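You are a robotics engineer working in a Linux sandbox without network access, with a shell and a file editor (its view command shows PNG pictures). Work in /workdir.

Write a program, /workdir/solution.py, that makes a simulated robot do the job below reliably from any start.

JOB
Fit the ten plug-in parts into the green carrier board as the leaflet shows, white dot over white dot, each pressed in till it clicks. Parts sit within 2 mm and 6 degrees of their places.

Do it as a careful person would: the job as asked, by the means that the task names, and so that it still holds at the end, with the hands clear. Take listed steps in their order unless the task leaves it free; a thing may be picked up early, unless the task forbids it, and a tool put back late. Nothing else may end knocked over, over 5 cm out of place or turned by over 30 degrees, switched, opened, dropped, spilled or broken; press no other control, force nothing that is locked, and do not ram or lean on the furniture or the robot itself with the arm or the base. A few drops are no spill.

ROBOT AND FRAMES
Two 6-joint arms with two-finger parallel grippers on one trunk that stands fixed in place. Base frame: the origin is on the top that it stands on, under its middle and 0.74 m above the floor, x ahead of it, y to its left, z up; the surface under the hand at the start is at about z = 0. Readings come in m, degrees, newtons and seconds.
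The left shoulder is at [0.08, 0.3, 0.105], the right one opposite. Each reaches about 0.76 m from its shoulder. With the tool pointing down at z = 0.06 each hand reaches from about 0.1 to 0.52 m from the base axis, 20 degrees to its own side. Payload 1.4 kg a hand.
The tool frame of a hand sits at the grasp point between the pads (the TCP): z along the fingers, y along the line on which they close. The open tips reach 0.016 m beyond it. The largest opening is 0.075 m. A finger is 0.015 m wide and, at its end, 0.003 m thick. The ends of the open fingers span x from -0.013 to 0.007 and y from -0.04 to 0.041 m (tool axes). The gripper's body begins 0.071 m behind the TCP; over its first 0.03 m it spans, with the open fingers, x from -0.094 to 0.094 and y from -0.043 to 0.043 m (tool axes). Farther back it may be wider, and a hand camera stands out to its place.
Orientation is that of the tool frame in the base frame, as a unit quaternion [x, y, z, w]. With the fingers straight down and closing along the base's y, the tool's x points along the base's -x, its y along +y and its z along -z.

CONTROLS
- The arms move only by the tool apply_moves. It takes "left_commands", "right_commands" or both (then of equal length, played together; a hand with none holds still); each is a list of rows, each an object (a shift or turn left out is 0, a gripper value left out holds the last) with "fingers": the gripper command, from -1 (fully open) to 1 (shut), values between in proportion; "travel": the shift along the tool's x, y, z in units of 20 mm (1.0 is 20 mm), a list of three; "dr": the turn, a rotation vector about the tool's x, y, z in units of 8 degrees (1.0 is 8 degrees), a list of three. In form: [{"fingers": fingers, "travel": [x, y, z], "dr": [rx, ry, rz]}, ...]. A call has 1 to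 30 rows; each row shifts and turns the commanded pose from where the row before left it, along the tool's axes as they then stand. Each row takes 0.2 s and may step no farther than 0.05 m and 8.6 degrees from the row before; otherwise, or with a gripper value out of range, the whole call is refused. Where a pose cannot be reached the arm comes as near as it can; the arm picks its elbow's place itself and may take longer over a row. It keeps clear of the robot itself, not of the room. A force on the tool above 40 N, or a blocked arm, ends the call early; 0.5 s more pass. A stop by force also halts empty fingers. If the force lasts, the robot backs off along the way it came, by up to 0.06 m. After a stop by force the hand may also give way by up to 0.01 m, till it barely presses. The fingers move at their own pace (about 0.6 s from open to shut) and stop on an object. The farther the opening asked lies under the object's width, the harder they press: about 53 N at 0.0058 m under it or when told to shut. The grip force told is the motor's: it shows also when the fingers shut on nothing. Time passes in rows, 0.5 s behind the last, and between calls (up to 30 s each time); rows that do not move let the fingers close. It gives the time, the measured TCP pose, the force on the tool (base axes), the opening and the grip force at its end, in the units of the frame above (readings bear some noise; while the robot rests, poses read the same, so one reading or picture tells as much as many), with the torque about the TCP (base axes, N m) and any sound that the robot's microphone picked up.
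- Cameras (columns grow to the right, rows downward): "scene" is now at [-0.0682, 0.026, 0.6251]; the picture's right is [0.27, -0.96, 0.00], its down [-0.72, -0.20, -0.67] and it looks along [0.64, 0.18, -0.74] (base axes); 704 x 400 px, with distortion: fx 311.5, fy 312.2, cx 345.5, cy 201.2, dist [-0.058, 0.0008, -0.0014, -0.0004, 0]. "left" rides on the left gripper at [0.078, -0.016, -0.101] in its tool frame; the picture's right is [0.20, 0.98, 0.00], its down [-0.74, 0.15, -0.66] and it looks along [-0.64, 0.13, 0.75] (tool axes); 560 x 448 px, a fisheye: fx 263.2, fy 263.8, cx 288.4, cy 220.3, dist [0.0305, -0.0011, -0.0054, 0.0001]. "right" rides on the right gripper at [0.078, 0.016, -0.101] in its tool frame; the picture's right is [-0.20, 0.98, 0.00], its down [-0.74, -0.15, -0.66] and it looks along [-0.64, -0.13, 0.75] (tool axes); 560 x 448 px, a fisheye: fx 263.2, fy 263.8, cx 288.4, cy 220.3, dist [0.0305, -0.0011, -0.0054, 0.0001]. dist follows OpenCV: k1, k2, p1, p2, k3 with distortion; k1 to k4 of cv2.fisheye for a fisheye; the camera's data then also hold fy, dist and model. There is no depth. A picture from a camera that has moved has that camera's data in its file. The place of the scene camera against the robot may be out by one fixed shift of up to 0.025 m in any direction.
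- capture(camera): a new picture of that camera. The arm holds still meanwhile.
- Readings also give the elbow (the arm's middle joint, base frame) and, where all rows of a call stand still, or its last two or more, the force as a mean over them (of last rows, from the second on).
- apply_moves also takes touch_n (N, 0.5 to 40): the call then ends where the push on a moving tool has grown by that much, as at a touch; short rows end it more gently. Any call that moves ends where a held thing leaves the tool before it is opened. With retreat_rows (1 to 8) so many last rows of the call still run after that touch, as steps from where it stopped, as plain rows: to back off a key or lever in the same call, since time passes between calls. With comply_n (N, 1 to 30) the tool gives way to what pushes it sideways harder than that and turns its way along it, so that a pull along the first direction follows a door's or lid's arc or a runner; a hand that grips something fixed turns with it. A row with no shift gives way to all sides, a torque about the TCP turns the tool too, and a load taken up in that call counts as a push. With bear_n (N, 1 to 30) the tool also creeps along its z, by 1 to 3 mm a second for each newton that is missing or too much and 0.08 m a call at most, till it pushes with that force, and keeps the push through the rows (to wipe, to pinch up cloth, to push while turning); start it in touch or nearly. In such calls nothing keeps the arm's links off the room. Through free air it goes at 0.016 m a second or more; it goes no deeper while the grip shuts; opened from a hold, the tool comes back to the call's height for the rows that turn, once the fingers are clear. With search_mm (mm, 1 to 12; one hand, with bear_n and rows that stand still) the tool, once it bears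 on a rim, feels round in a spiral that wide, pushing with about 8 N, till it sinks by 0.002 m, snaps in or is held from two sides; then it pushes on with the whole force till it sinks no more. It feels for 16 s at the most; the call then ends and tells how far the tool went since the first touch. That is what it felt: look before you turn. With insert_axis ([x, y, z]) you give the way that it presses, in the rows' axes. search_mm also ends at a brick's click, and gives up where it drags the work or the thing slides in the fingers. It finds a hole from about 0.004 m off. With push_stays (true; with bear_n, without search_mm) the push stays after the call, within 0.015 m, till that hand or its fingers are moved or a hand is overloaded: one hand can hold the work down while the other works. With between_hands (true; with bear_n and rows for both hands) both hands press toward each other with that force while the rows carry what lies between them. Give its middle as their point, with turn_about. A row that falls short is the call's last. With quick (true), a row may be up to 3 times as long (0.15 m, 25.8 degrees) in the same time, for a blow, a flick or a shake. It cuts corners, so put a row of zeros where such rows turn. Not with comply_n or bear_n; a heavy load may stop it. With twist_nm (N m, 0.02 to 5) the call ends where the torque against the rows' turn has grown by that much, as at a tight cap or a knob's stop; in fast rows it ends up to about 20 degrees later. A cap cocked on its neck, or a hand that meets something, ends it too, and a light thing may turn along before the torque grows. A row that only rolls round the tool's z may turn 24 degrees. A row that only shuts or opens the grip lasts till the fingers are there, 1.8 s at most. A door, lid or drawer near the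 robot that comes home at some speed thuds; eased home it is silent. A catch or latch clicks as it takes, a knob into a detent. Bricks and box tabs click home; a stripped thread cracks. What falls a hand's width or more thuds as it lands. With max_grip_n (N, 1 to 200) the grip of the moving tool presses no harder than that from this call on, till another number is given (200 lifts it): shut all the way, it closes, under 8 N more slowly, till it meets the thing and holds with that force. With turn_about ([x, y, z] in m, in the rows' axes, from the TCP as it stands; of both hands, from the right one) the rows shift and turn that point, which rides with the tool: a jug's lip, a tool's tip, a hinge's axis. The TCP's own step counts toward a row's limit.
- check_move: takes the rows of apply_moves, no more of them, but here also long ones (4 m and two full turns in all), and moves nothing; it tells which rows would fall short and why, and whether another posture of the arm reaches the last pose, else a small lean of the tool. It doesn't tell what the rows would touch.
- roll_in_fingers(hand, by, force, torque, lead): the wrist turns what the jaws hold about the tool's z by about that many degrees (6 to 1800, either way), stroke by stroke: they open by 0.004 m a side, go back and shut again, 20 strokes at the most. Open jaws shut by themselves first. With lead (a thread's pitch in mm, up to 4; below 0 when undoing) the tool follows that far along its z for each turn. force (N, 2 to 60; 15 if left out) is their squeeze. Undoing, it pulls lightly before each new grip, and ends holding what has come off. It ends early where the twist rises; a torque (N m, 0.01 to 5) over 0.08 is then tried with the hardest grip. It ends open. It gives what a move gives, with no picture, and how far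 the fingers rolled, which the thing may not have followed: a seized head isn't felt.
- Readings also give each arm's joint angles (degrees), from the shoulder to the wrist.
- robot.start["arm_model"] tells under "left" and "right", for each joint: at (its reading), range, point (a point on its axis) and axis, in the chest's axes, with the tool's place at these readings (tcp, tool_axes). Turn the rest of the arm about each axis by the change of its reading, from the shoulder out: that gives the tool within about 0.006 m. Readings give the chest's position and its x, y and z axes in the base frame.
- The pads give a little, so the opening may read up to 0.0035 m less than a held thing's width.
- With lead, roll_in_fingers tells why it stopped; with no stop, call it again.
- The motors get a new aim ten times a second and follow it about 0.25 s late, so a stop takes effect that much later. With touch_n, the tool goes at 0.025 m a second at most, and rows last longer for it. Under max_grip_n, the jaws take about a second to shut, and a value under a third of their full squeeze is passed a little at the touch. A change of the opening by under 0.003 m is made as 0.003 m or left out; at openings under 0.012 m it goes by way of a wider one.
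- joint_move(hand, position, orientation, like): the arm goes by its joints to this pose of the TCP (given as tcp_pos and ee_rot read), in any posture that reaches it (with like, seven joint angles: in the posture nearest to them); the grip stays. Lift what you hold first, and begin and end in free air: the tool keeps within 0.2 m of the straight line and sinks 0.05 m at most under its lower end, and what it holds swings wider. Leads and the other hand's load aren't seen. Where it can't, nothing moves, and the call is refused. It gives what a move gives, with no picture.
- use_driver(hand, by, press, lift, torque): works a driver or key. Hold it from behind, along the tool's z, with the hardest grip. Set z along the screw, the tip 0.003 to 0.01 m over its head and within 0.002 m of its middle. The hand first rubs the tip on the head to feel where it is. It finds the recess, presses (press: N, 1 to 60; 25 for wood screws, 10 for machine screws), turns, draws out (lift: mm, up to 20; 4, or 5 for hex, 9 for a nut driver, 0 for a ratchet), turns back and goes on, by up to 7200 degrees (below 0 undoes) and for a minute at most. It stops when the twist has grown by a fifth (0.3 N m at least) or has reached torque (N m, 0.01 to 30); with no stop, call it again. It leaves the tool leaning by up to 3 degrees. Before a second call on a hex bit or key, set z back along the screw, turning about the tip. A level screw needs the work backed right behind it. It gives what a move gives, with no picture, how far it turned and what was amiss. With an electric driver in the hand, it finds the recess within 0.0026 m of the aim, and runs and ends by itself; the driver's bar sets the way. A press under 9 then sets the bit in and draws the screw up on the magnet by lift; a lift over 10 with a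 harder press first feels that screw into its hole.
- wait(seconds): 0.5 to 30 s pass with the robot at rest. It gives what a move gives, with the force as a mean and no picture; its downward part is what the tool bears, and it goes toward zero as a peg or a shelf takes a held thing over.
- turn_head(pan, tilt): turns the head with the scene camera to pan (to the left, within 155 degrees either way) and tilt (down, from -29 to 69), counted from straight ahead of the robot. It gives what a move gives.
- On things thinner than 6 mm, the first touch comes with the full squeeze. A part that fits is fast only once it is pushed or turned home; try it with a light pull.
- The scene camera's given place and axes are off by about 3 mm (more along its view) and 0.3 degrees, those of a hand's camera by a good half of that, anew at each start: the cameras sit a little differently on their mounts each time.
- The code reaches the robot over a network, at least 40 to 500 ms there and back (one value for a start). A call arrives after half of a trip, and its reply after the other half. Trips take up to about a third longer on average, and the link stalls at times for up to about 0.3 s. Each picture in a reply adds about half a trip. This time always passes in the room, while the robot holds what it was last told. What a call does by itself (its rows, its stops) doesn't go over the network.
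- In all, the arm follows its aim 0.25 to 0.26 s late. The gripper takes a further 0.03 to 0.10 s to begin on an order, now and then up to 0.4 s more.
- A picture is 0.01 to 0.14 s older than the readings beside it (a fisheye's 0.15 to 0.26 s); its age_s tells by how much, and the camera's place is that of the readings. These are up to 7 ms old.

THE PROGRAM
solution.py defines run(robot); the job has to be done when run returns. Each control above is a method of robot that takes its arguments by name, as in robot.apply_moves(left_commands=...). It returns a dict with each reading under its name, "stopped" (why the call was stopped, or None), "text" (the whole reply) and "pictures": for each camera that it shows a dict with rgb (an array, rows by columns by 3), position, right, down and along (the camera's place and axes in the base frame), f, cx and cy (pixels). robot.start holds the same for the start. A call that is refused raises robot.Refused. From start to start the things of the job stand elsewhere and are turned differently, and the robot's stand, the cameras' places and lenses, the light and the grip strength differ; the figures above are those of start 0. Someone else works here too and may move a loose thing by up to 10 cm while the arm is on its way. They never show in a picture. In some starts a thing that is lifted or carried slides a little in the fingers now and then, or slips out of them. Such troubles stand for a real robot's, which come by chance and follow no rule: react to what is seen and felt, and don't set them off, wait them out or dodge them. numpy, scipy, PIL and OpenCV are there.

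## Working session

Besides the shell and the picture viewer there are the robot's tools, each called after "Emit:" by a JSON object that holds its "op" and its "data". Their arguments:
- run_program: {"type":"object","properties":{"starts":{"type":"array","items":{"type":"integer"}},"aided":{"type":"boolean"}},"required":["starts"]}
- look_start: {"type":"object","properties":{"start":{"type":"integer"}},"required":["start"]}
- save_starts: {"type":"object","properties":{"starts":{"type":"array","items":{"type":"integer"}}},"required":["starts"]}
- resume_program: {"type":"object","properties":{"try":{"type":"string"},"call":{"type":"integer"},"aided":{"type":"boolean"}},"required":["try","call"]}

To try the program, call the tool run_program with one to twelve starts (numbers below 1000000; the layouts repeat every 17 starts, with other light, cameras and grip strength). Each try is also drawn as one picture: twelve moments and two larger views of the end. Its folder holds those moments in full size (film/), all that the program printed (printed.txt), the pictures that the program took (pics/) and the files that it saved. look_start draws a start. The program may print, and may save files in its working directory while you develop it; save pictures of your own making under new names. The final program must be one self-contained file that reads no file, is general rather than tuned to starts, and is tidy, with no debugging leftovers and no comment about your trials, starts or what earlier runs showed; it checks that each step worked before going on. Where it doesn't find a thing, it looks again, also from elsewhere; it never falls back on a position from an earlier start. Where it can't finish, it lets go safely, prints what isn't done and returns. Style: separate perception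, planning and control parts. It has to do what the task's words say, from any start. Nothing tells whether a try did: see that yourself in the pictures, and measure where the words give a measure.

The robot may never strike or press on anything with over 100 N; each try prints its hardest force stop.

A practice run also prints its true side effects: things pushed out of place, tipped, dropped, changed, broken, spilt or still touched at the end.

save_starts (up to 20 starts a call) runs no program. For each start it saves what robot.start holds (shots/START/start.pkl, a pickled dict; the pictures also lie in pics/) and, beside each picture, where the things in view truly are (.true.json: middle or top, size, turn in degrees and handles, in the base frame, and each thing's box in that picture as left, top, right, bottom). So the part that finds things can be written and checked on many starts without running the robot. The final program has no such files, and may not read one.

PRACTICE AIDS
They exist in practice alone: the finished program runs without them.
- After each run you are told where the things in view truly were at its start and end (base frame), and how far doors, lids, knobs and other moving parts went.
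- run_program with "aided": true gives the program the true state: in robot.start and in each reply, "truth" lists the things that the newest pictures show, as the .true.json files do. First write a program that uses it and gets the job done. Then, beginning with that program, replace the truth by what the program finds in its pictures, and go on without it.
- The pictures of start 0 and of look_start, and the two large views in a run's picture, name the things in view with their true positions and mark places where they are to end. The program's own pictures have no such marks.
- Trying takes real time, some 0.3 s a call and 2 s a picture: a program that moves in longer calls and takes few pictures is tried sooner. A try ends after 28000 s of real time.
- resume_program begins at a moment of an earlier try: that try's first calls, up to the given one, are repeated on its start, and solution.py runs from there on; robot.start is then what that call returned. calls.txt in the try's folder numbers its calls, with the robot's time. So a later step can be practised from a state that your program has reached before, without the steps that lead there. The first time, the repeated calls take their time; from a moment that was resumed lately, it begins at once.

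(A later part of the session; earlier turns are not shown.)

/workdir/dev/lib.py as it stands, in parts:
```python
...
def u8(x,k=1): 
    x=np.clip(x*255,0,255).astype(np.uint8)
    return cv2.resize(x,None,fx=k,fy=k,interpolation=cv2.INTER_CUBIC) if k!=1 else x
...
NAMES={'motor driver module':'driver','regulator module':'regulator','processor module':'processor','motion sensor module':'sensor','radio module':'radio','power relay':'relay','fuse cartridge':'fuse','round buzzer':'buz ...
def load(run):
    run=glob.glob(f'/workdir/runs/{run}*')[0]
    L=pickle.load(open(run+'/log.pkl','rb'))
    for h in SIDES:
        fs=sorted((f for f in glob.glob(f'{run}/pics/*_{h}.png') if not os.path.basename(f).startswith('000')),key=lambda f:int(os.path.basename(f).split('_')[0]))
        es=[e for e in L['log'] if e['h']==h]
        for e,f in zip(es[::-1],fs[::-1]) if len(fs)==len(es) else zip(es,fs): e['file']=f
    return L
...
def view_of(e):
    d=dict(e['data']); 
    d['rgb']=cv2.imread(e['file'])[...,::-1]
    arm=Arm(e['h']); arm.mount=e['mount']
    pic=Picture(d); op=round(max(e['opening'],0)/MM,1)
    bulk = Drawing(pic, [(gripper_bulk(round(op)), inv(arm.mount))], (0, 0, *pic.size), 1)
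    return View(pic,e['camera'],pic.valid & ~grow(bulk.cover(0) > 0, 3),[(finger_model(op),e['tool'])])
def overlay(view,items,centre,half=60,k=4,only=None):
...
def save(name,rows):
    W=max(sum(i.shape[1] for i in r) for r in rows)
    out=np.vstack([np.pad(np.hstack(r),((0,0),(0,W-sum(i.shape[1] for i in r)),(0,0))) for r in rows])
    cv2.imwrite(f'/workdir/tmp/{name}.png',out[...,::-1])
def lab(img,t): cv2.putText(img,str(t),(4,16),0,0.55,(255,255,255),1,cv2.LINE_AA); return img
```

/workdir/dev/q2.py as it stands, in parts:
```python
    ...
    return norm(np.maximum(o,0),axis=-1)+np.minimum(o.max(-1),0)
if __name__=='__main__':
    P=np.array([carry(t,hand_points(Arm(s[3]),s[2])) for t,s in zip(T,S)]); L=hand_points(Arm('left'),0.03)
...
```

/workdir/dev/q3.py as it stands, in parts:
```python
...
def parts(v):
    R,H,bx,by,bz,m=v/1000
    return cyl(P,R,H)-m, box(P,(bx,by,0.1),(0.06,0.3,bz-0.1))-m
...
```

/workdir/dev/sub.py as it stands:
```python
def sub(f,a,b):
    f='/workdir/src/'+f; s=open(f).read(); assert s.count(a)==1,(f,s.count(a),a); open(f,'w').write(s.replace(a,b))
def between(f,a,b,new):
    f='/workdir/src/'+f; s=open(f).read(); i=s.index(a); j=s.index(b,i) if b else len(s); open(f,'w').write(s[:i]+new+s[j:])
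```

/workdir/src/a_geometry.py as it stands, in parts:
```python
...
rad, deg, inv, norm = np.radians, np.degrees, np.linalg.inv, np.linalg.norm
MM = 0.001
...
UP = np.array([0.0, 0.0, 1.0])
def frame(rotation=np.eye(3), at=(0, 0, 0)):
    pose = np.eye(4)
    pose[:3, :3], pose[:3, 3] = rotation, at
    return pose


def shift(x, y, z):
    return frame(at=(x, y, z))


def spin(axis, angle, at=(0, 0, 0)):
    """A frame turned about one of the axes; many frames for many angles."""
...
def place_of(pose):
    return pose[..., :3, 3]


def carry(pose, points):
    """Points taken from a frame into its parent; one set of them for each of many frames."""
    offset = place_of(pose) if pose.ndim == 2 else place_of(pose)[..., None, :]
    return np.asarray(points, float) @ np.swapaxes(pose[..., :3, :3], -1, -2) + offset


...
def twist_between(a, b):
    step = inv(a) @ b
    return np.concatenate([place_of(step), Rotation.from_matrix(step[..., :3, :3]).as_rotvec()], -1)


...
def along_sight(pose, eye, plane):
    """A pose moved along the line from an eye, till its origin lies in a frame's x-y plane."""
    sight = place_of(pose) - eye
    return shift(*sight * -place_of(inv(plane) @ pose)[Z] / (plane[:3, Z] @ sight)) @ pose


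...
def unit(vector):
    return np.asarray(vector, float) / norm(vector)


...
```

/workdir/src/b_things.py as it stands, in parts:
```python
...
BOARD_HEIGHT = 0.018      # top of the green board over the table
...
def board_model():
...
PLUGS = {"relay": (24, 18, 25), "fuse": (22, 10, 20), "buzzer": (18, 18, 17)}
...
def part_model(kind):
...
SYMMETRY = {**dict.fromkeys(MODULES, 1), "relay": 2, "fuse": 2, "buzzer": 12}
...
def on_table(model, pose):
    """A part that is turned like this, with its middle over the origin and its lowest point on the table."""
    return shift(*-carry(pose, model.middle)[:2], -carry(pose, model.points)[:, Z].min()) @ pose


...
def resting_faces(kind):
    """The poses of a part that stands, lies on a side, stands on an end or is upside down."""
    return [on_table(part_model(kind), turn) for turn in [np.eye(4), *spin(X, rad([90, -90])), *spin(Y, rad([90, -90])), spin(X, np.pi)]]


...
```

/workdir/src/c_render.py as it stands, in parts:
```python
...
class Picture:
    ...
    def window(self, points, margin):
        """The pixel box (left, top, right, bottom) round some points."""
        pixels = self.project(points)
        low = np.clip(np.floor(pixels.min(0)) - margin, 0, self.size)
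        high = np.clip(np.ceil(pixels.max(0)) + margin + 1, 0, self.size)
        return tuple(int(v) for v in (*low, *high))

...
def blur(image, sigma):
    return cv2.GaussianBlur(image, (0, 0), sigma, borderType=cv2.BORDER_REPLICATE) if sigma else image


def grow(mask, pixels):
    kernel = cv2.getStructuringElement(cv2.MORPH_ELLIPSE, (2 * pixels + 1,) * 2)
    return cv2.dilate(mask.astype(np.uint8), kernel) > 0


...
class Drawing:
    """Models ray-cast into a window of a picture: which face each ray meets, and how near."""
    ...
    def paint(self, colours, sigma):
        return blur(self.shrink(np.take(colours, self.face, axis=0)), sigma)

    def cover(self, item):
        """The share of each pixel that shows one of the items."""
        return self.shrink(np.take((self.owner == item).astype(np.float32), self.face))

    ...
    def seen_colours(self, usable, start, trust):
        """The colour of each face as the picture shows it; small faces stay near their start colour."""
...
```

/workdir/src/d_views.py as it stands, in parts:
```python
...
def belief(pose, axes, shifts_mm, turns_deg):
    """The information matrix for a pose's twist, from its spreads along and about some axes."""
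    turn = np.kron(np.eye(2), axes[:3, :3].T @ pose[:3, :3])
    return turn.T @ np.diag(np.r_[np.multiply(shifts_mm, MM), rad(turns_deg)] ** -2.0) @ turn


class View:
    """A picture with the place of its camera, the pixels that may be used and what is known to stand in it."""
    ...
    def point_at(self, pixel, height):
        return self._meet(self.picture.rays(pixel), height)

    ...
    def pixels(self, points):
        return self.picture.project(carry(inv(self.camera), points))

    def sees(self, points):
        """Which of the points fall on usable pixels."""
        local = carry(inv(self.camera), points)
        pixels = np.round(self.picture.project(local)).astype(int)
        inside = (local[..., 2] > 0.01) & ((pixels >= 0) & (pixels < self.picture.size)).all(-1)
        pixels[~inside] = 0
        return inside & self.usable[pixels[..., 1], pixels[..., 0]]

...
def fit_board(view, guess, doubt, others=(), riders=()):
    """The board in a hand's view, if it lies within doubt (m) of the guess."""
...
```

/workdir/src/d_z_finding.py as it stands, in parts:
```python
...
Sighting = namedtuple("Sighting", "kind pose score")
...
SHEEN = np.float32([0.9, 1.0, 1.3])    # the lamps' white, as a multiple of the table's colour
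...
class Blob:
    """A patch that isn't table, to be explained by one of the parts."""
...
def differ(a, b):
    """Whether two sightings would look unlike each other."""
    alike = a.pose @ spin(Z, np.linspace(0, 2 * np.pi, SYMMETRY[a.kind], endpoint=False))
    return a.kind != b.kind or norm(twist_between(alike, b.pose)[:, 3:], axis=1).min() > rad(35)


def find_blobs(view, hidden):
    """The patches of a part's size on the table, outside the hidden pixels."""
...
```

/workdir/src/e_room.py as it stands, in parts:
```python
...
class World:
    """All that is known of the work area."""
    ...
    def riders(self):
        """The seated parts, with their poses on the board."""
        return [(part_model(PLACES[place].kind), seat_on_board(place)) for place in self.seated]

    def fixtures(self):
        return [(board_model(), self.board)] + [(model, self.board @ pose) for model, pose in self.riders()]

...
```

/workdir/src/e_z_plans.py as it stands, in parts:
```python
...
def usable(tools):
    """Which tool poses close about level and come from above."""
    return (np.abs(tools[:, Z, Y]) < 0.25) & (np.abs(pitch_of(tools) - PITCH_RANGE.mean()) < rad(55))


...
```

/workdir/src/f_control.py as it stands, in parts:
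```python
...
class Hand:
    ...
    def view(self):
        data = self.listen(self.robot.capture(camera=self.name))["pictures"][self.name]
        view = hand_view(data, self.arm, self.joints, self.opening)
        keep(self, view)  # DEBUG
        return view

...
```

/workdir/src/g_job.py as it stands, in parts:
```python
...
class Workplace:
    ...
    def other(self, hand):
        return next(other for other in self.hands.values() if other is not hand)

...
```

```bash
cd /workdir/dev && cat > r0.py <<'E'
from lib import *
def cases(tags=('near','board','table')):
    for run in ['028_start%d'%s for s in (6,9,10,11,12,14,15,16)]:
        L=load(run)
        for e in L['log']:
            if e.get('tag') in tags: e['run']=run; yield e
if __name__=='__main__':
    tiles=[]
    for e in cases(('near',)):
        if e['dist']>0.15: continue
        v=view_of(e); t=[t for t in e['truth'] if NAMES.get(t['name'])==e['kind']]
        t=min(t,key=lambda t:norm(np.subtract(t['centre'],e['aimed'])),default=None)
        c=np.array(t['centre']) if t else e['aimed']
        raw,_=overlay(v,[(board_model(),e['wboard'])],c,half=55,k=2)
        lab(raw,f"{e['run'][9:]}/{e['n']} {e['kind'][:5]} {t and t['tilt']}"); tiles.append(raw)
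        print(e['run'],e['n'],e['kind'],t and {k:t[k] for k in ('centre','tilt','yaw')}, t and (carry(inv(e['wboard']),t['centre'])*1000).round(), sorted(e['seated']))
    save('near',[tiles[i:i+6] for i in range(0,len(tiles),6)])
    print(t)
E
python r0.py
```

```text
028_start6 371 relay {'centre': [0.209, -0.046, 0.009], 'tilt': 90, 'yaw': -92.0} [  35. -104.   -9.] [0, 1, 2, 3, 4, 5]
028_start6 395 buzzer {'centre': [0.194, -0.104, 0.009], 'tilt': 90, 'yaw': 54.0} [  93. -119.   -9.] [0, 1, 2, 3, 4, 5]
028_start6 434 fuse {'centre': [0.176, -0.011, 0.005], 'tilt': 90, 'yaw': 88.0} [  -0. -137.  -13.] [0, 1, 2, 3, 4, 5]
028_start9 214 processor {'centre': [0.283, 0.07, 0.028], 'tilt': 7, 'yaw': -151.0} [ 20. -33.  10.] [0, 1, 2]
028_start9 269 relay {'centre': [0.391, -0.105, 0.009], 'tilt': 90, 'yaw': 88.0} [195.  75.  -9.] [0, 1, 2]
028_start10 326 radio {'centre': [0.302, -0.069, 0.026], 'tilt': 148, 'yaw': -51.0} [ 58. -11.   8.] [0, 1, 2, 3, 4]
028_start10 363 buzzer {'centre': [0.157, -0.182, 0.009], 'tilt': 0, 'yaw': -161.0} [ 172. -156.   -9.] [0, 1, 2, 3, 4]
028_start11 417 radio {'centre': [0.106, 0.145, 0.008], 'tilt': 126, 'yaw': -78.0} [ -53. -160.  -10.] [0, 1, 2, 4, 5]
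028_start11 447 buzzer {'centre': [0.247, 0.066, 0.027], 'tilt': 90, 'yaw': -125.0} [ 25. -18.   9.] [0, 1, 2, 4, 5]
028_start11 473 relay {'centre': [0.279, -0.086, 0.012], 'tilt': 90, 'yaw': -117.0} [177.  14.  -6.] [0, 1, 2, 4, 5]
028_start12 51 sensor {'centre': [0.336, -0.032, 0.027], 'tilt': 0, 'yaw': 58.0} [-29.  24.   9.] []
028_start12 73 radio {'centre': [0.384, -0.138, 0.024], 'tilt': 30, 'yaw': 147.0} [77. 71.  6.] []
028_start12 100 driver {'centre': [0.344, -0.098, 0.029], 'tilt': 112, 'yaw': 116.0} [37. 31. 11.] []
028_start14 397 fuse {'centre': [0.342, 0.111, 0.029], 'tilt': 90, 'yaw': -175.0} [-22.  27.  11.] [0, 1, 2, 3]
028_start14 428 processor {'centre': [0.273, 0.027, 0.025], 'tilt': 0, 'yaw': -7.0} [ 62. -42.   7.] [0, 1, 2, 3]
028_start14 454 sensor {'centre': [0.293, 0.134, 0.027], 'tilt': 127, 'yaw': -2.0} [-45. -22.   9.] [0, 1, 2, 3]
028_start15 396 relay {'centre': [0.2, 0.026, 0.009], 'tilt': 90, 'yaw': -14.0} [ -36. -116.   -9.] [0, 1, 2, 3, 4, 5]
028_start15 422 buzzer {'centre': [0.146, -0.021, 0.009], 'tilt': 90, 'yaw': -86.0} [  11. -170.   -9.] [0, 1, 2, 3, 4, 5]
028_start16 413 relay {'centre': [0.336, 0.161, 0.032], 'tilt': 90, 'yaw': 0.0} [-72.  20.  14.] [0, 1, 2, 3, 4, 5, 6]
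028_start16 448 buzzer {'centre': [0.333, 0.109, 0.027], 'tilt': 90, 'yaw': -88.0} [-20.  17.   9.] [0, 1, 2, 3, 4, 5, 6]
028_start16 482 fuse {'centre': [0.289, 0.064, 0.023], 'tilt': 90, 'yaw': -149.0} [ 25. -27.   5.] [0, 1, 2, 3, 4, 5, 6]
{'name': 'fuse cartridge', 'centre': [0.289, 0.064, 0.023], 'size': [0.022, 0.01, 0.02], 'yaw': -149.0, 'tilt': 90, 'foot_top_z': [0.018, 0.028]}
```

View /workdir/tmp/near.png

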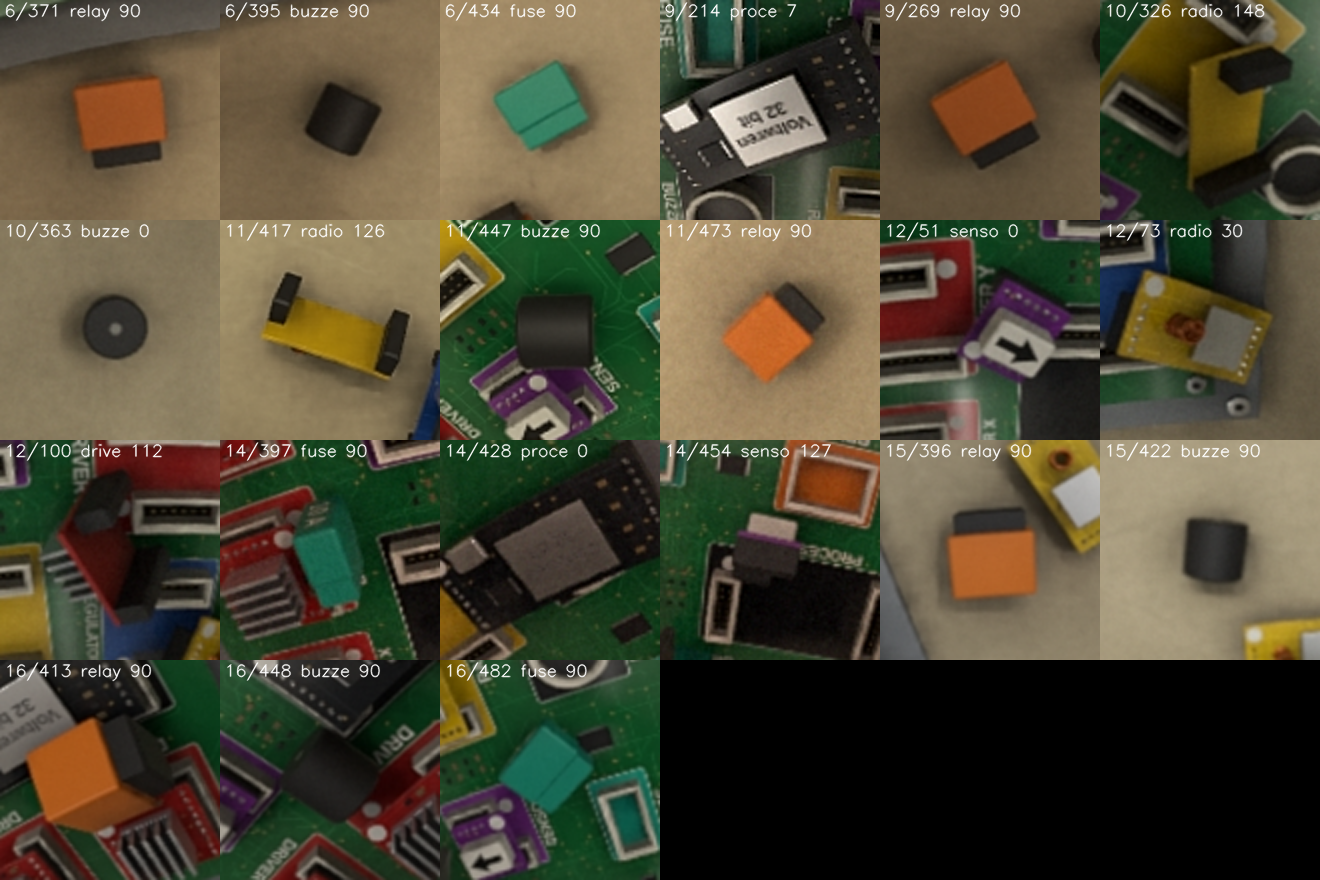

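```bash
cd /workdir/dev && cat > r1.py <<'E'
from r0 import *
def prep():
    out=[]
    for e in cases(('near','board','table')):
        v=view_of(e); w=World(e['wboard'],np.eye(4)); w.seated=e['seated']
        t=min([t for t in e['truth'] if NAMES.get(t['name'])==e['kind']],key=lambda t:norm(np.subtract(t['centre'],e['aimed'])),default=None)
        if t is None: continue
        b=carry(inv(e['wboard']),t['centre']); on=abs(b[0])<0.135 and abs(b[1])<0.1
        fit=fit_board(v,w.board,0.015,riders=w.riders())
        e['fit']=fit.pose; e['t']=t; e['on']=on; out.append(e)
        print(e['run'],e['n'],e['tag'],e['kind'],on,round(fit.agreement,2),t['tilt'])
    L=load('027_start4')
    for e in L['log']:
        if e['h']!='plan' and e['n'] in (312,313,314,315,316,317,318,319,320,499,500,501): print(e['n'],e['tag'],e['h'])
    pickle.dump(out,open('drops.pkl','wb'))
if __name__=='__main__': prep()
E
python r1.py | awk '{printf "%s; ", $0} END {print ""}' | sed 's/028_start//g'
cat > r2.py <<'E'
from lib import *
E_=pickle.load(open('drops.pkl','rb'))
def world_of(e):
    w=World(e['fit'] if e['fit'] is not None else e['wboard'],np.eye(4)); w.seated=e['seated']; return w
def backdrop(view,fixtures,trust):
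    d=Drawing(view.picture,[(m,inv(view.camera)@p) for m,p in fixtures],(0,0,*view.picture.size))
    col=d.seen_colours(view.usable,d.expected*view.light,trust)/view.light; col[0]=1
    return d.paint(col,1.2)
if __name__=='__main__':
    rows=[]
    for e in [e for e in E_ if e['on'] and e['tag']=='board'][:10]:
        v=view_of(e); w=world_of(e); B=backdrop(v,w.fixtures(),300)
        R=norm(np.sqrt(v.contrast)-np.sqrt(B),axis=-1)*v.usable
        x0,y0,x1,y1=v.picture.window(carry(inv(v.camera)@w.board,board_model().outline),5)
        im=u8(v.picture.rgb).copy(); r=u8(np.dstack([R*1.5]*3)).copy()
        cv2.circle(r,tuple(v.pixels(np.array(e['t']['centre'])).round().astype(int)),25,(255,0,0),1)
        rows.append(cv2.resize(np.hstack([im[y0:y1,x0:x1],r[y0:y1,x0:x1]]),(700,290)))
    save('res',[rows[i:i+2] for i in range(0,len(rows),2)])
E
python r2.py
```

```text
6 361 board relay False 0.64 90; 6 368 near relay False 0.88 90; 6 371 near relay False 0.77 90; 6 389 board buzzer False 0.89 90; 6 392 near buzzer False 0.8 90; 6 395 near buzzer False 0.79 90; 6 420 board fuse False 0.86 90; 6 427 near fuse False 0.87 90; 6 434 near fuse False 0.87 90; 6 454 table radio False 0.64 0; 6 456 table radio False 0.0 0; 9 208 board processor True 0.83 7; 9 210 near processor True 0.85 7; 9 214 near processor True 0.77 7; 9 258 board relay False 0.86 90; 9 265 near relay False 0.65 90; 9 269 near relay False 0.73 90; 9 292 table sensor False 0.67 127; 9 294 table sensor False 0.0 127; 9 315 table fuse False 0.0 180; 9 319 table fuse False 0.0 180; 9 344 table radio False 0.76 126; 9 346 table radio False 0.76 126; 10 315 board radio True 0.85 148; 10 322 near radio True 0.83 148; 10 326 near radio True 0.74 148; 10 352 board buzzer False 0.62 0; 10 359 near buzzer False 0.73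 0; 10 363 near buzzer False 0.75 0; 10 403 table fuse False 0.91 90; 10 405 table fuse False 0.95 90; 10 430 table relay False 0.72 0; 10 433 table relay False 0.0 0; 11 413 board radio False 0.88 126; 11 415 near radio False 0.86 126; 11 417 near radio False 0.85 126; 11 442 board buzzer True 0.85 90; 11 444 near buzzer True 0.85 90; 11 447 near buzzer True 0.87 90; 11 464 board relay False 0.87 90; 11 471 near relay False 0.85 90; 11 473 near relay False 0.86 90; 11 502 table fuse False 0.0 90; 11 506 table fuse False 0.83 90; 12 46 board sensor True 0.89 0; 12 48 near sensor True 0.9 0; 12 51 near sensor True 0.84 0; 12 67 board radio True 0.83 30; 12 71 near radio True 0.8 30; 12 73 near radio True 0.76 30; 12 94 board driver True 0.83 112; 12 98 near driver True 0.77 112; 12 100 near driver True 0.74 112; 12 142 table regulator False 0.0 0; 12 144 table regulator False 0.0 0; 12 167 table fuse False 0.74 90; 12 169 table fuse False 0.87 90; 12 192 table driver False 0.83 180; 12 196 table driver False 0.9 180; 14 392 board fuse True 0.85 90; 14 394 near fuse True 0.82 90; 14 397 near fuse True 0.84 90; 14 424 board processor True 0.85 0; 14 426 near processor True 0.79 0; 14 428 near processor True 0.71 0; 14 449 board sensor True 0.77 127; 14 451 near sensor True 0.83 127; 14 454 near sensor True 0.78 127; 14 488 table buzzer False 0.0 90; 14 490 table buzzer False 0.82 90; 14 512 table radio False 0.64 0; 14 514 table radio False 0.71 0; 15 387 board relay False 0.68 90; 15 394 near relay False 0.88 90; 15 396 near relay False 0.9 90; 15 417 board buzzer False 0.88 90; 15 420 near buzzer False 0.87 90; 15 422 near buzzer False 0.81 90; 15 457 table fuse False 0.0 90; 15 460 table fuse False 0.0 90; 16 408 board relay True 0.84 90; 16 411 near relay True 0.73 90;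 16 413 near relay True 0.8 90; 16 443 board buzzer True 0.83 90; 16 445 near buzzer True 0.75 90; 16 448 near buzzer True 0.8 90; 16 478 board fuse True 0.82 90; 16 480 near fuse True 0.78 90; 16 482 near fuse True 0.79 90; 312 view left; 317 view left; 320 view right; 499 view left; 
```

View /workdir/tmp/res.png

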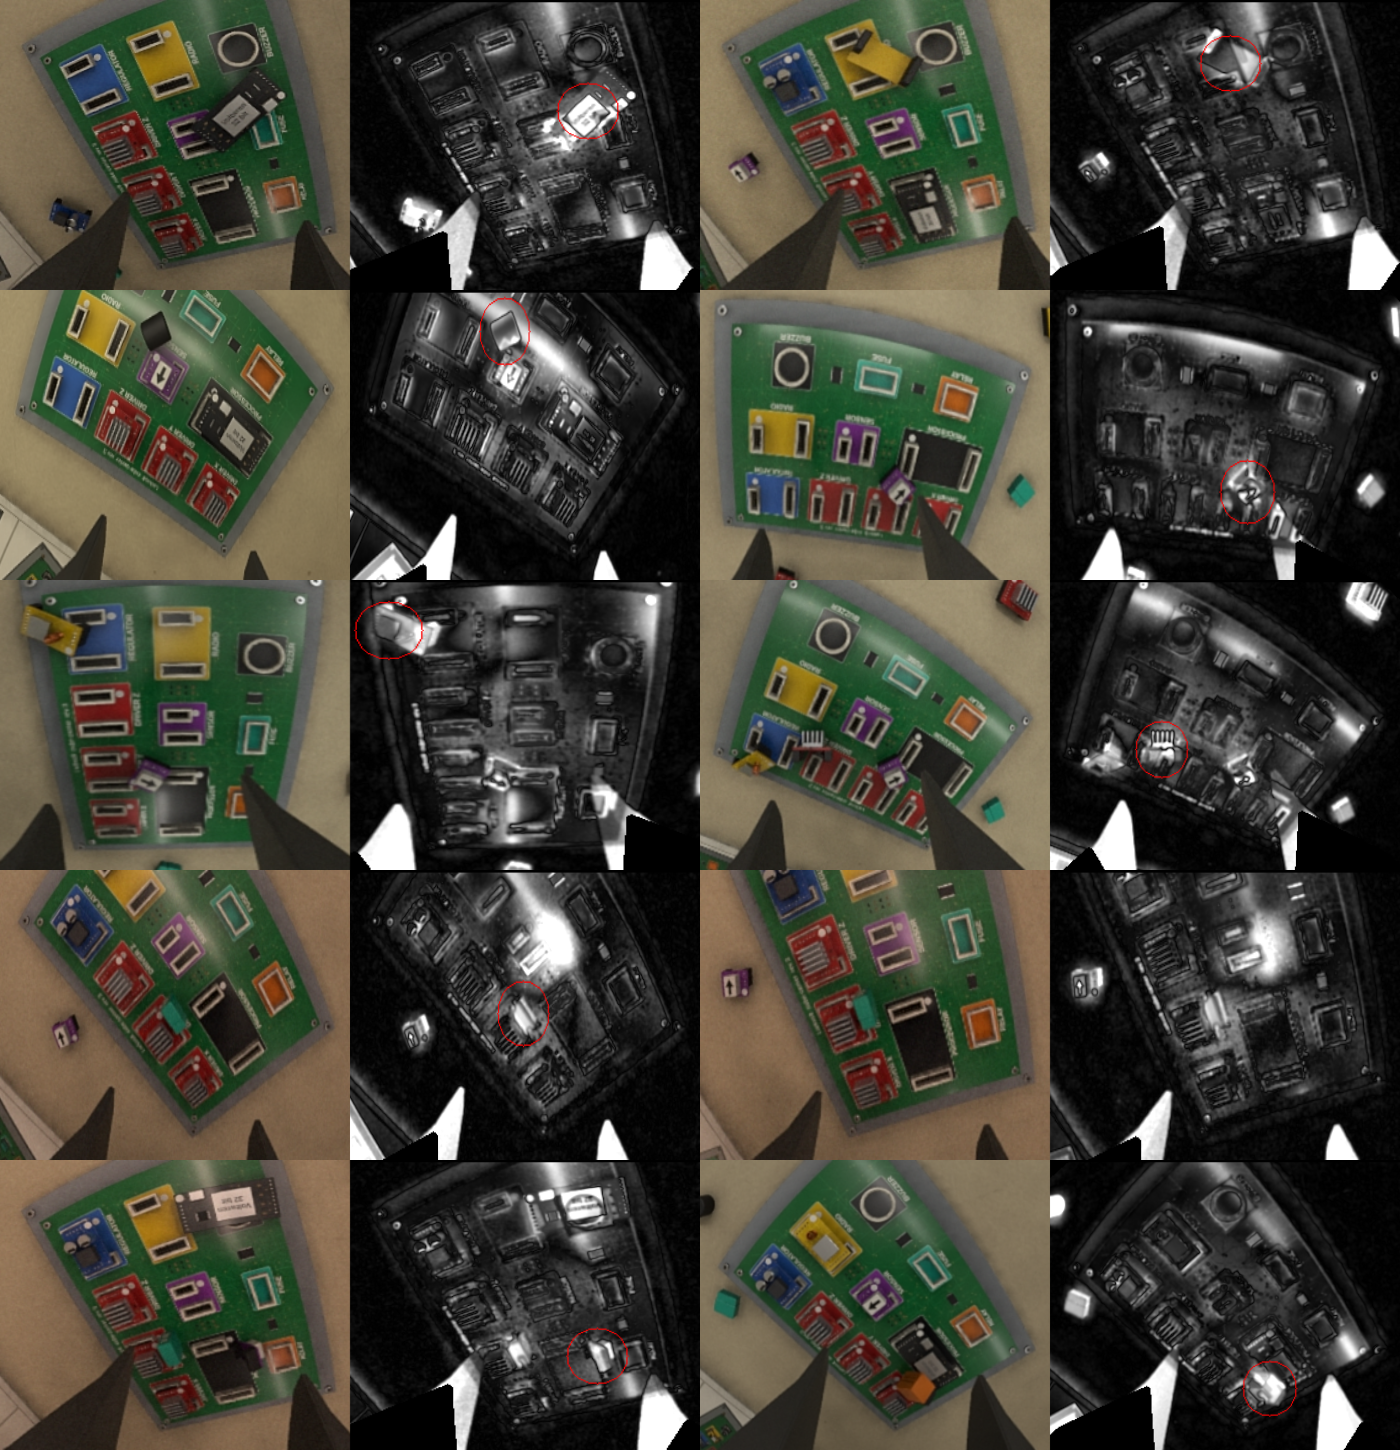

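```bash
cd /workdir/dev && python - <<'E'
from sub import *
between('d_z_finding.py','class Blob:','def differ(a, b):','''class Blob:
    """A patch that differs from its backdrop, to be explained by one of the parts."""

    def __init__(self, view, mask, open_ground, backdrop=1.0, floor=0.0):
        self.view, self.floor, self.slide = view, floor, 16 if floor else 8
        self.middle = view.ground(floor + 0.01)[mask].mean(0)
        self.pixel_size = norm(self.middle - place_of(view.camera)) / view.picture.focal[0]
        self.whole = open_ground[grow(mask, 2)].mean() > 0.97
        near = grow(mask, 3) & open_ground
        seen = (np.sqrt(view.contrast) - 1) * near[..., None]
        unexplained = ((np.sqrt(view.contrast) - np.sqrt(backdrop)) ** 2).sum(-1) * near
        layers = np.dstack([2 * seen, -1.0 * open_ground, unexplained - (seen ** 2).sum(-1)])
        self._layers = np.pad(layers.astype(np.float32), ((self.slide,) * 2,) * 2 + ((0, 0),))
        self._energy = unexplained.sum()

    def explain(self, kind, pose, slide=True, sheen=0.2):
        """The share of the patch's contrast that a part explains, slid to where it does so best."""
        model, view = part_model(kind), self.view
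        window = view.picture.window(carry(inv(view.camera) @ pose, model.outline), 3)
        left, top, right, bottom = window
        if min(right - left, bottom - top) < 4:
            return Sighting(kind, pose, -1.0)
        drawing = Drawing(view.picture, [(model, inv(view.camera) @ pose)], window, 1 + (self.pixel_size > 1.2 * MM or not slide))
        gloss = sheen * np.sqrt(drawing.expected.max(1)) * (drawing.owner == 0)
        drawn = np.sqrt(drawing.paint(np.hypot(drawing.expected, gloss[:, None] * SHEEN), 1.2)) - 1
        layers = self._layers[top:bottom + 2 * self.slide, left:right + 2 * self.slide]
        gain = (cv2.matchTemplate(layers[..., :4], np.dstack([drawn, (drawn ** 2).sum(-1)]), cv2.TM_CCORR)
                + cv2.matchTemplate(layers[..., 4], blur(drawing.cover(0), 1.2) ** 2, cv2.TM_CCORR))
        row, col = np.unravel_index(gain.argmax(), gain.shape) if slide else (self.slide, self.slide)
        middle = carry(pose, model.middle)
        moved = view.point_at(view.pixels(middle) + (col - self.slide, row - self.slide), middle[Z])
        return Sighting(kind, shift(*(moved - middle)) @ pose, gain[row, col] / self._energy)

    def sightings(self, kind, face, step):
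        poses = spin(Z, rad(np.arange(0, 360, step)), (*self.middle[:2], self.floor)) @ face
        return sorted((self.explain(kind, pose) for pose in poses), key=score_of, reverse=True)

    def recall(self, kind, pose):
        """A part that rests as it was seen to, where the patch is."""
        return self.explain(kind, shift(*self.middle[:2], self.floor) @ on_table(part_model(kind), pose))

    def recognise(self, kinds):
        """The likeliest parts and poses among those in which parts are laid out, best first."""
        ways = [(kind, face) for kind in kinds for face in resting_faces(kind)[:1 + (kind in PLUGS)]]
        ways.sort(key=lambda way: -self.sightings(*way, 51.5)[0].score)
        return sorted((s for way in ways[:3] for s in self.sightings(*way, 15)), key=score_of, reverse=True)

    def recognise_fallen(self, kinds):
        """The likeliest parts and poses, however they are tilted, best first."""
        ups = [unit(up) for up in itertools.product((0, 1, -1), repeat=3) if any(up)]
        turns = [frame(Rotation.align_vectors([UP], [up])[0].as_matrix()) for up in ups]
        rough = [s for kind in kinds for turn in turns for s in self.sightings(kind, on_table(part_model(kind), turn), 30)]
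        return sorted(map(self._tilt, distinct(sorted(rough, key=score_of, reverse=True), 10)), key=score_of, reverse=True)

    def _tilt(self, best):
        """A sighting, turned about its middle for as long as it gains by that."""
        for angle in rad([16, 16, 10, 10, 5]):
            for axis, way in itertools.product((X, Y, Z), (1, -1)):
                middle = carry(best.pose, part_model(best.kind).middle)
                best = max(best, self.explain(best.kind, spin(axis, way * angle, middle) @ shift(*-middle) @ best.pose), key=score_of)
        return best

    def pinpoint(self, sightings, others, expected=(), tilt=0.1):
        """The best of some sightings once each has been fitted closely. The expected ones are always among them."""
        results = []
        for kind, pose, _ in distinct([*expected, *(s for s in sightings if s.score > sightings[0].score - 0.2)], 5):
            prior = belief(pose, np.eye(4), [10, 10, 1.5], [tilt, tilt, 10])
            fit = self.view.fit(part_model(kind), pose, prior, (3, 2, 1.2, 0.7), others)
            if fit.pose is not None:
                score = (fit.agreement + max(self.explain(kind, fit.pose, False, sheen).score for sheen in (0, 0.3, 0.55))) / 2
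                score -= 10 * max(abs(fit.pose[Z, 3] - pose[Z, 3]) - 0.004, 0)
                results.append(Sighting(kind, along_sight(fit.pose, place_of(self.view.camera), shift(*place_of(pose))), score))
        self.results = sorted(results, key=lambda s: -s.score)  # DEBUG
        return max(results, key=score_of, default=sightings[0]._replace(score=0.0))


def score_of(sighting):
    return sighting.score


''')
between('d_z_finding.py','def differ(a, b):','def find_blobs(','''def distinct(sightings, count):
    """The first few sightings that look unlike each other."""
    chosen = []
    for new in sightings:
        alike = new.pose @ spin(Z, np.linspace(0, 2 * np.pi, SYMMETRY[new.kind], endpoint=False))
        if len(chosen) < count and all(old.kind != new.kind or norm(twist_between(alike, old.pose)[:, 3:], axis=1).min() > rad(35)
                                       for old in chosen):
            chosen.append(new)
    return chosen


''')
open('/workdir/src/d_z_finding.py','a').write('''

def find_strays(view, fixtures, hidden, radius):
    """The patches of some radius in which the board and its rim look least as they should."""
    drawing = Drawing(view.picture, [(model, inv(view.camera) @ pose) for model, pose in fixtures], (0, 0, *view.picture.size))
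    open_ground = view.usable & ~hidden
    colours = drawing.seen_colours(open_ground, drawing.expected * view.light, 300) / view.light
    backdrop = drawing.paint(np.where(drawing.owner[:, None] < 0, 1, colours), 1.2)
    sheen = cv2.medianBlur(((view.contrast ** 2 - backdrop ** 2) / SHEEN ** 2).min(-1).clip(0), 5)
    backdrop = np.sqrt(backdrop ** 2 + cv2.erode(sheen, np.ones((3, 3)))[..., None] * SHEEN ** 2)
    oddness = blur(np.minimum(norm(np.sqrt(view.contrast) - np.sqrt(backdrop), axis=-1), 0.4) ** 2 * open_ground, 6)
    oddness *= grow(drawing.face[::2, ::2] > 0, 8)
    ground, blobs = view.ground(BOARD_HEIGHT + 0.01), []
    for _ in range(4):
        peak = ground[np.unravel_index(oddness.argmax(), oddness.shape)]
        distance = norm(ground - peak, axis=-1)
        blobs.append(Blob(view, distance < radius, open_ground, backdrop, BOARD_HEIGHT))
        oddness[distance < 0.02] = 0
    return blobs
''')
E
cat > r3.py <<'E'
from r2 import *
def hid(view):
    h=np.zeros(view.usable.shape,bool)
    for model, pose in view.props: h|=Drawing(view.picture, [(model, inv(view.camera) @ pose)], (0, 0, *view.picture.size), 1).cover(0) > 0
    return grow(h,2)
if __name__=='__main__':
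    tiles=[]
    for e in [e for e in E_ if e['on']][int(sys.argv[1])::2]:
        v=view_of(e); w=world_of(e); t0=time.time(); k=e['kind']; m=part_model(k); c=np.array(e['t']['centre'])
        blobs=find_strays(v,w.fixtures(),hid(v),norm(m.high-m.low)/2+0.008); res=[]
        for b in blobs:
            ss=b.recognise_fallen([k]); f=b.pinpoint(ss,w.fixtures(),tilt=10)
            mid=place_of(along_sight(f.pose@shift(*m.middle),place_of(v.camera),shift(*c)))
            res.append((f.score,ss[0].score,norm(mid-c)*1000,deg(np.arccos(f.pose[2,2])),f,ss[0].score*b._energy*b.pixel_size**2*1e6))
        print(e['run'][9:],e['n'],e['tag'],k,e['t']['tilt'],' | '.join(f"{r[0]:.2f} {r[1]:.2f} g{r[5]:.0f} d{r[2]:.0f} t{r[3]:.0f}" for r in res),f'{time.time()-t0:.1f}s',flush=True)
        f=max(res,key=lambda r:r[0])[4]
        raw,img=overlay(v,[(m,f.pose)],carry(f.pose,m.middle),half=45,k=2); tiles.append(lab(img,f"{e['run'][9:]}/{e['n']} {f.score:.2f}"))
    save('stray'+sys.argv[1],[tiles[i:i+7] for i in range(0,len(tiles),7)])
E
python r3.py 0 > r3a.log & python r3.py 1 > r3b.log; wait; cat r3a.log r3b.log | sort -n -k1 -k2
```

```text
9 208 board processor 7 0.52 0.45 g178 d31 t117 | 0.80 0.80 g256 d0 t7 | 0.66 0.64 g243 d0 t18 | 0.60 0.53 g76 d82 t131 8.5s
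9 210 near processor 7 0.49 0.30 g93 d46 t81 | 0.46 0.24 g89 d46 t81 | 0.53 0.27 g44 d68 t65 | 0.34 0.14 g38 d41 t101 9.6s
9 214 near processor 7 0.46 0.51 g232 d18 t149 | 0.40 0.50 g259 d23 t131 | 0.42 0.26 g57 d61 t73 | 0.47 0.49 g264 d22 t144 11.9s
10 315 board radio 148 0.74 0.70 g122 d2 t148 | 0.63 0.47 g76 d2 t147 | 0.61 0.58 g28 d100 t68 | 0.56 0.65 g33 d121 t46 7.0s
10 322 near radio 148 0.77 0.69 g118 d2 t149 | 0.55 0.32 g62 d2 t148 | 0.50 0.27 g28 d50 t76 | 0.40 0.18 g29 d26 t90 7.9s
10 326 near radio 148 0.63 0.41 g90 d4 t151 | 0.43 0.37 g84 d11 t143 | 0.36 0.29 g44 d5 t63 | 0.39 0.27 g28 d81 t133 9.5s
11 442 board buzzer 90 0.68 0.48 g64 d1 t91 | 0.36 0.08 g7 d63 t97 | 0.51 0.55 g42 d67 t76 | 0.13 -0.12 g-13 d1 t173 5.3s
11 444 near buzzer 90 0.76 0.79 g64 d1 t90 | 0.64 0.51 g27 d94 t83 | 0.53 0.08 g4 d27 t173 | 0.29 -0.13 g-5 d64 t160 5.8s
11 447 near buzzer 90 0.44 0.57 g61 d3 t147 | 0.65 0.67 g81 d3 t98 | 0.37 0.11 g5 d61 t125 | 0.48 0.52 g32 d99 t139 6.5s
12 46 board sensor 0 0.49 0.53 g71 d13 t95 | 0.73 0.51 g60 d4 t5 | 0.53 0.46 g51 d11 t91 | 0.38 -0.03 g-1 d55 t146 6.0s
12 48 near sensor 0 0.55 0.18 g18 d2 t2 | 0.22 -0.25 g-7 d128 t37 | 0.36 0.01 g1 d33 t131 | 0.78 0.71 g32 d100 t100 6.5s
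12 51 near sensor 0 0.40 0.34 g45 d13 t98 | 0.50 0.18 g7 d71 t124 | 0.18 -0.22 g-11 d62 t138 | 0.63 0.35 g42 d5 t1 7.8s
12 67 board radio 30 0.79 0.78 g139 d5 t33 | 0.48 0.39 g69 d116 t75 | 0.83 0.86 g143 d5 t32 | 0.50 0.41 g58 d102 t69 6.8s
12 71 near radio 30 0.44 0.45 g149 d11 t126 | 0.54 0.26 g61 d56 t76 | 0.49 0.45 g129 d10 t43 | 0.43 0.38 g70 d30 t95 8.4s
12 73 near radio 30 0.47 0.49 g136 d2 t42 | 0.49 0.50 g115 d13 t91 | 0.47 0.28 g48 d60 t56 | 0.42 0.21 g31 d58 t64 10.0s
12 94 board driver 112 0.66 0.55 g68 d49 t32 | 0.57 0.47 g70 d66 t46 | 0.61 0.53 g72 d3 t112 | 0.53 0.38 g59 d3 t123 6.7s
12 98 near driver 112 0.46 0.49 g176 d3 t102 | 0.69 0.54 g207 d3 t112 | 0.49 0.34 g76 d48 t106 | 0.49 0.52 g192 d5 t133 8.1s
12 100 near driver 112 0.66 0.59 g225 d3 t112 | 0.40 0.47 g175 d4 t130 | 0.40 0.24 g49 d50 t17 | 0.29 0.35 g92 d16 t90 10.0s
14 392 board fuse 90 0.65 0.56 g78 d3 t67 | 0.36 0.11 g11 d15 t46 | 0.35 -0.05 g-4 d60 t83 | 0.30 0.41 g45 d1 t173 5.2s
14 394 near fuse 90 0.59 0.39 g34 d3 t108 | 0.31 0.02 g2 d84 t43 | 0.43 0.02 g2 d81 t142 | 0.28 -0.10 g-8 d50 t23 5.6s
14 397 near fuse 90 0.68 0.49 g61 d0 t92 | 0.15 0.04 g3 d13 t153 | 0.44 0.26 g9 d67 t42 | 0.11 -0.14 g-10 d9 t101 6.7s
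14 424 board processor 0 0.48 0.37 g87 d106 t57 | 0.52 0.42 g85 d117 t78 | 0.59 0.36 g66 d135 t117 | 0.37 0.18 g35 d92 t111 7.8s
14 426 near processor 0 0.56 0.53 g99 d114 t172 | 0.38 0.35 g79 d19 t107 | 0.33 0.34 g79 d22 t87 | 0.53 0.44 g82 d124 t163 9.0s
14 428 near processor 0 0.64 0.63 g129 d118 t169 | 0.19 0.02 g5 d16 t120 | 0.62 0.68 g147 d120 t164 | 0.42 0.24 g33 d29 t102 9.9s
14 449 board sensor 127 0.49 0.37 g45 d55 t122 | 0.88 0.87 g76 d2 t125 | 0.30 0.16 g18 d111 t128 | 0.27 0.10 g13 d112 t128 6.5s
14 451 near sensor 127 0.53 0.40 g71 d53 t161 | 0.70 0.53 g68 d1 t128 | 0.46 0.40 g64 d59 t169 | 0.44 0.50 g54 d10 t141 6.9s
14 454 near sensor 127 0.52 0.53 g115 d105 t130 | 0.57 0.52 g71 d56 t104 | 0.61 0.27 g34 d1 t127 | 0.52 0.60 g75 d109 t133 7.0s
16 408 board relay 90 0.87 0.83 g176 d2 t90 | 0.56 -0.06 g-7 d169 t157 | 0.65 0.71 g135 d10 t87 | 0.47 0.22 g14 d117 t110 5.9s
16 411 near relay 90 0.70 0.57 g260 d3 t83 | 0.72 0.64 g256 d2 t89 | 0.27 0.11 g11 d65 t40 | 0.37 0.31 g56 d7 t80 7.0s
16 413 near relay 90 0.76 0.73 g194 d2 t89 | 0.58 0.66 g147 d2 t97 | 0.06 -0.64 g-70 d110 t47 | 0.00 0.00 g0 d135 t139 7.5s
16 443 board buzzer 90 0.29 0.09 g18 d37 t76 | 0.82 0.78 g110 d2 t96 | 0.71 0.30 g35 d128 t101 | 0.16 0.56 g57 d5 t61 5.4s
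16 445 near buzzer 90 0.31 0.04 g13 d30 t102 | 0.54 0.64 g108 d1 t79 | 0.48 0.59 g84 d2 t143 | 0.30 0.28 g77 d14 t58 6.5s
16 448 near buzzer 90 0.52 0.67 g113 d2 t110 | 0.34 0.25 g33 d26 t72 | 0.56 0.41 g26 d57 t22 | 0.59 0.72 g104 d2 t14 7.7s
16 478 board fuse 90 0.39 0.07 g14 d103 t38 | 0.33 0.10 g14 d66 t94 | 0.77 0.69 g46 d1 t100 | 0.23 0.01 g1 d44 t149 5.5s
16 480 near fuse 90 0.40 0.01 g2 d134 t42 | 0.36 0.18 g25 d69 t64 | 0.28 0.02 g4 d119 t9 | 0.62 0.46 g44 d2 t140 5.9s
16 482 near fuse 90 0.20 0.00 g0 d124 t57 | 0.11 0.00 g0 d117 t36 | 0.24 0.21 g17 d71 t135 | 0.45 0.06 g8 d119 t32 5.5s
```

```bash
cd /workdir/dev && cat > r4.py <<'E'
from r3 import *
def groups():
    on=[e for e in E_ if e['on']]
    return [on[i:i+3] for i in range(0,len(on),3)]
def corrected(e):
    v=view_of(e); c=e['wboard']@inv(e['fit'])
    return View(v.picture,c@v.camera,v.usable&~hid(v))
def backdrop_of(view,fixtures):
    drawing = Drawing(view.picture, [(model, inv(view.camera) @ pose) for model, pose in fixtures], (0, 0, *view.picture.size))
    colours = drawing.seen_colours(view.usable, drawing.expected * view.light, 300) / view.light
    backdrop = drawing.paint(np.where(drawing.owner[:, None] < 0, 1, colours), 1.2)
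    sheen = cv2.medianBlur(((view.contrast ** 2 - backdrop ** 2) / SHEEN ** 2).min(-1).clip(0), 5)
    return np.sqrt(backdrop ** 2 + cv2.erode(sheen, np.ones((3, 3)))[..., None] * SHEEN ** 2)
def fused(views,backs,board):
    grid=carry(board,np.stack([*np.mgrid[-0.135:0.135:0.001,-0.1:0.1:0.001],np.full((270,200),0.008)],-1))
    maps=[]
    for v,b in zip(views,backs):
        odd=blur(np.minimum(norm(np.sqrt(v.contrast)-np.sqrt(b),axis=-1),0.35),1.5)
        maps.append(np.where(v.sees(grid),cv2.remap(odd,v.pixels(grid).astype(np.float32),None,cv2.INTER_LINEAR),np.nan))
    return grid,maps
if __name__=='__main__':
    rows=[]
    for g in groups():
        views=[corrected(e) for e in g]; w=World(g[0]['wboard'],np.eye(4)); w.seated=g[0]['seated']
        backs=[backdrop_of(v,w.fixtures()) for v in views]; grid,maps=fused(views,backs,w.board)
        m=np.nan_to_num(np.exp(np.nanmean(np.log(np.array(maps)+0.02),0)))
        im=u8(np.dstack([m*3]*3)).copy(); c=carry(inv(w.board),g[0]['t']['centre'])
        cv2.circle(im,(int(c[1]*1000+100),int(c[0]*1000+135)),25,(255,0,0),1); rows.append(lab(im,g[0]['run'][9:]+' '+g[0]['kind']))
    save('fused',[rows[:6],rows[6:]])
E
python r4.py 2>&1 | grep -v Warn
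```

```text
  m=np.nan_to_num(np.exp(np.nanmean(np.log(np.array(maps)+0.02),0)))
```

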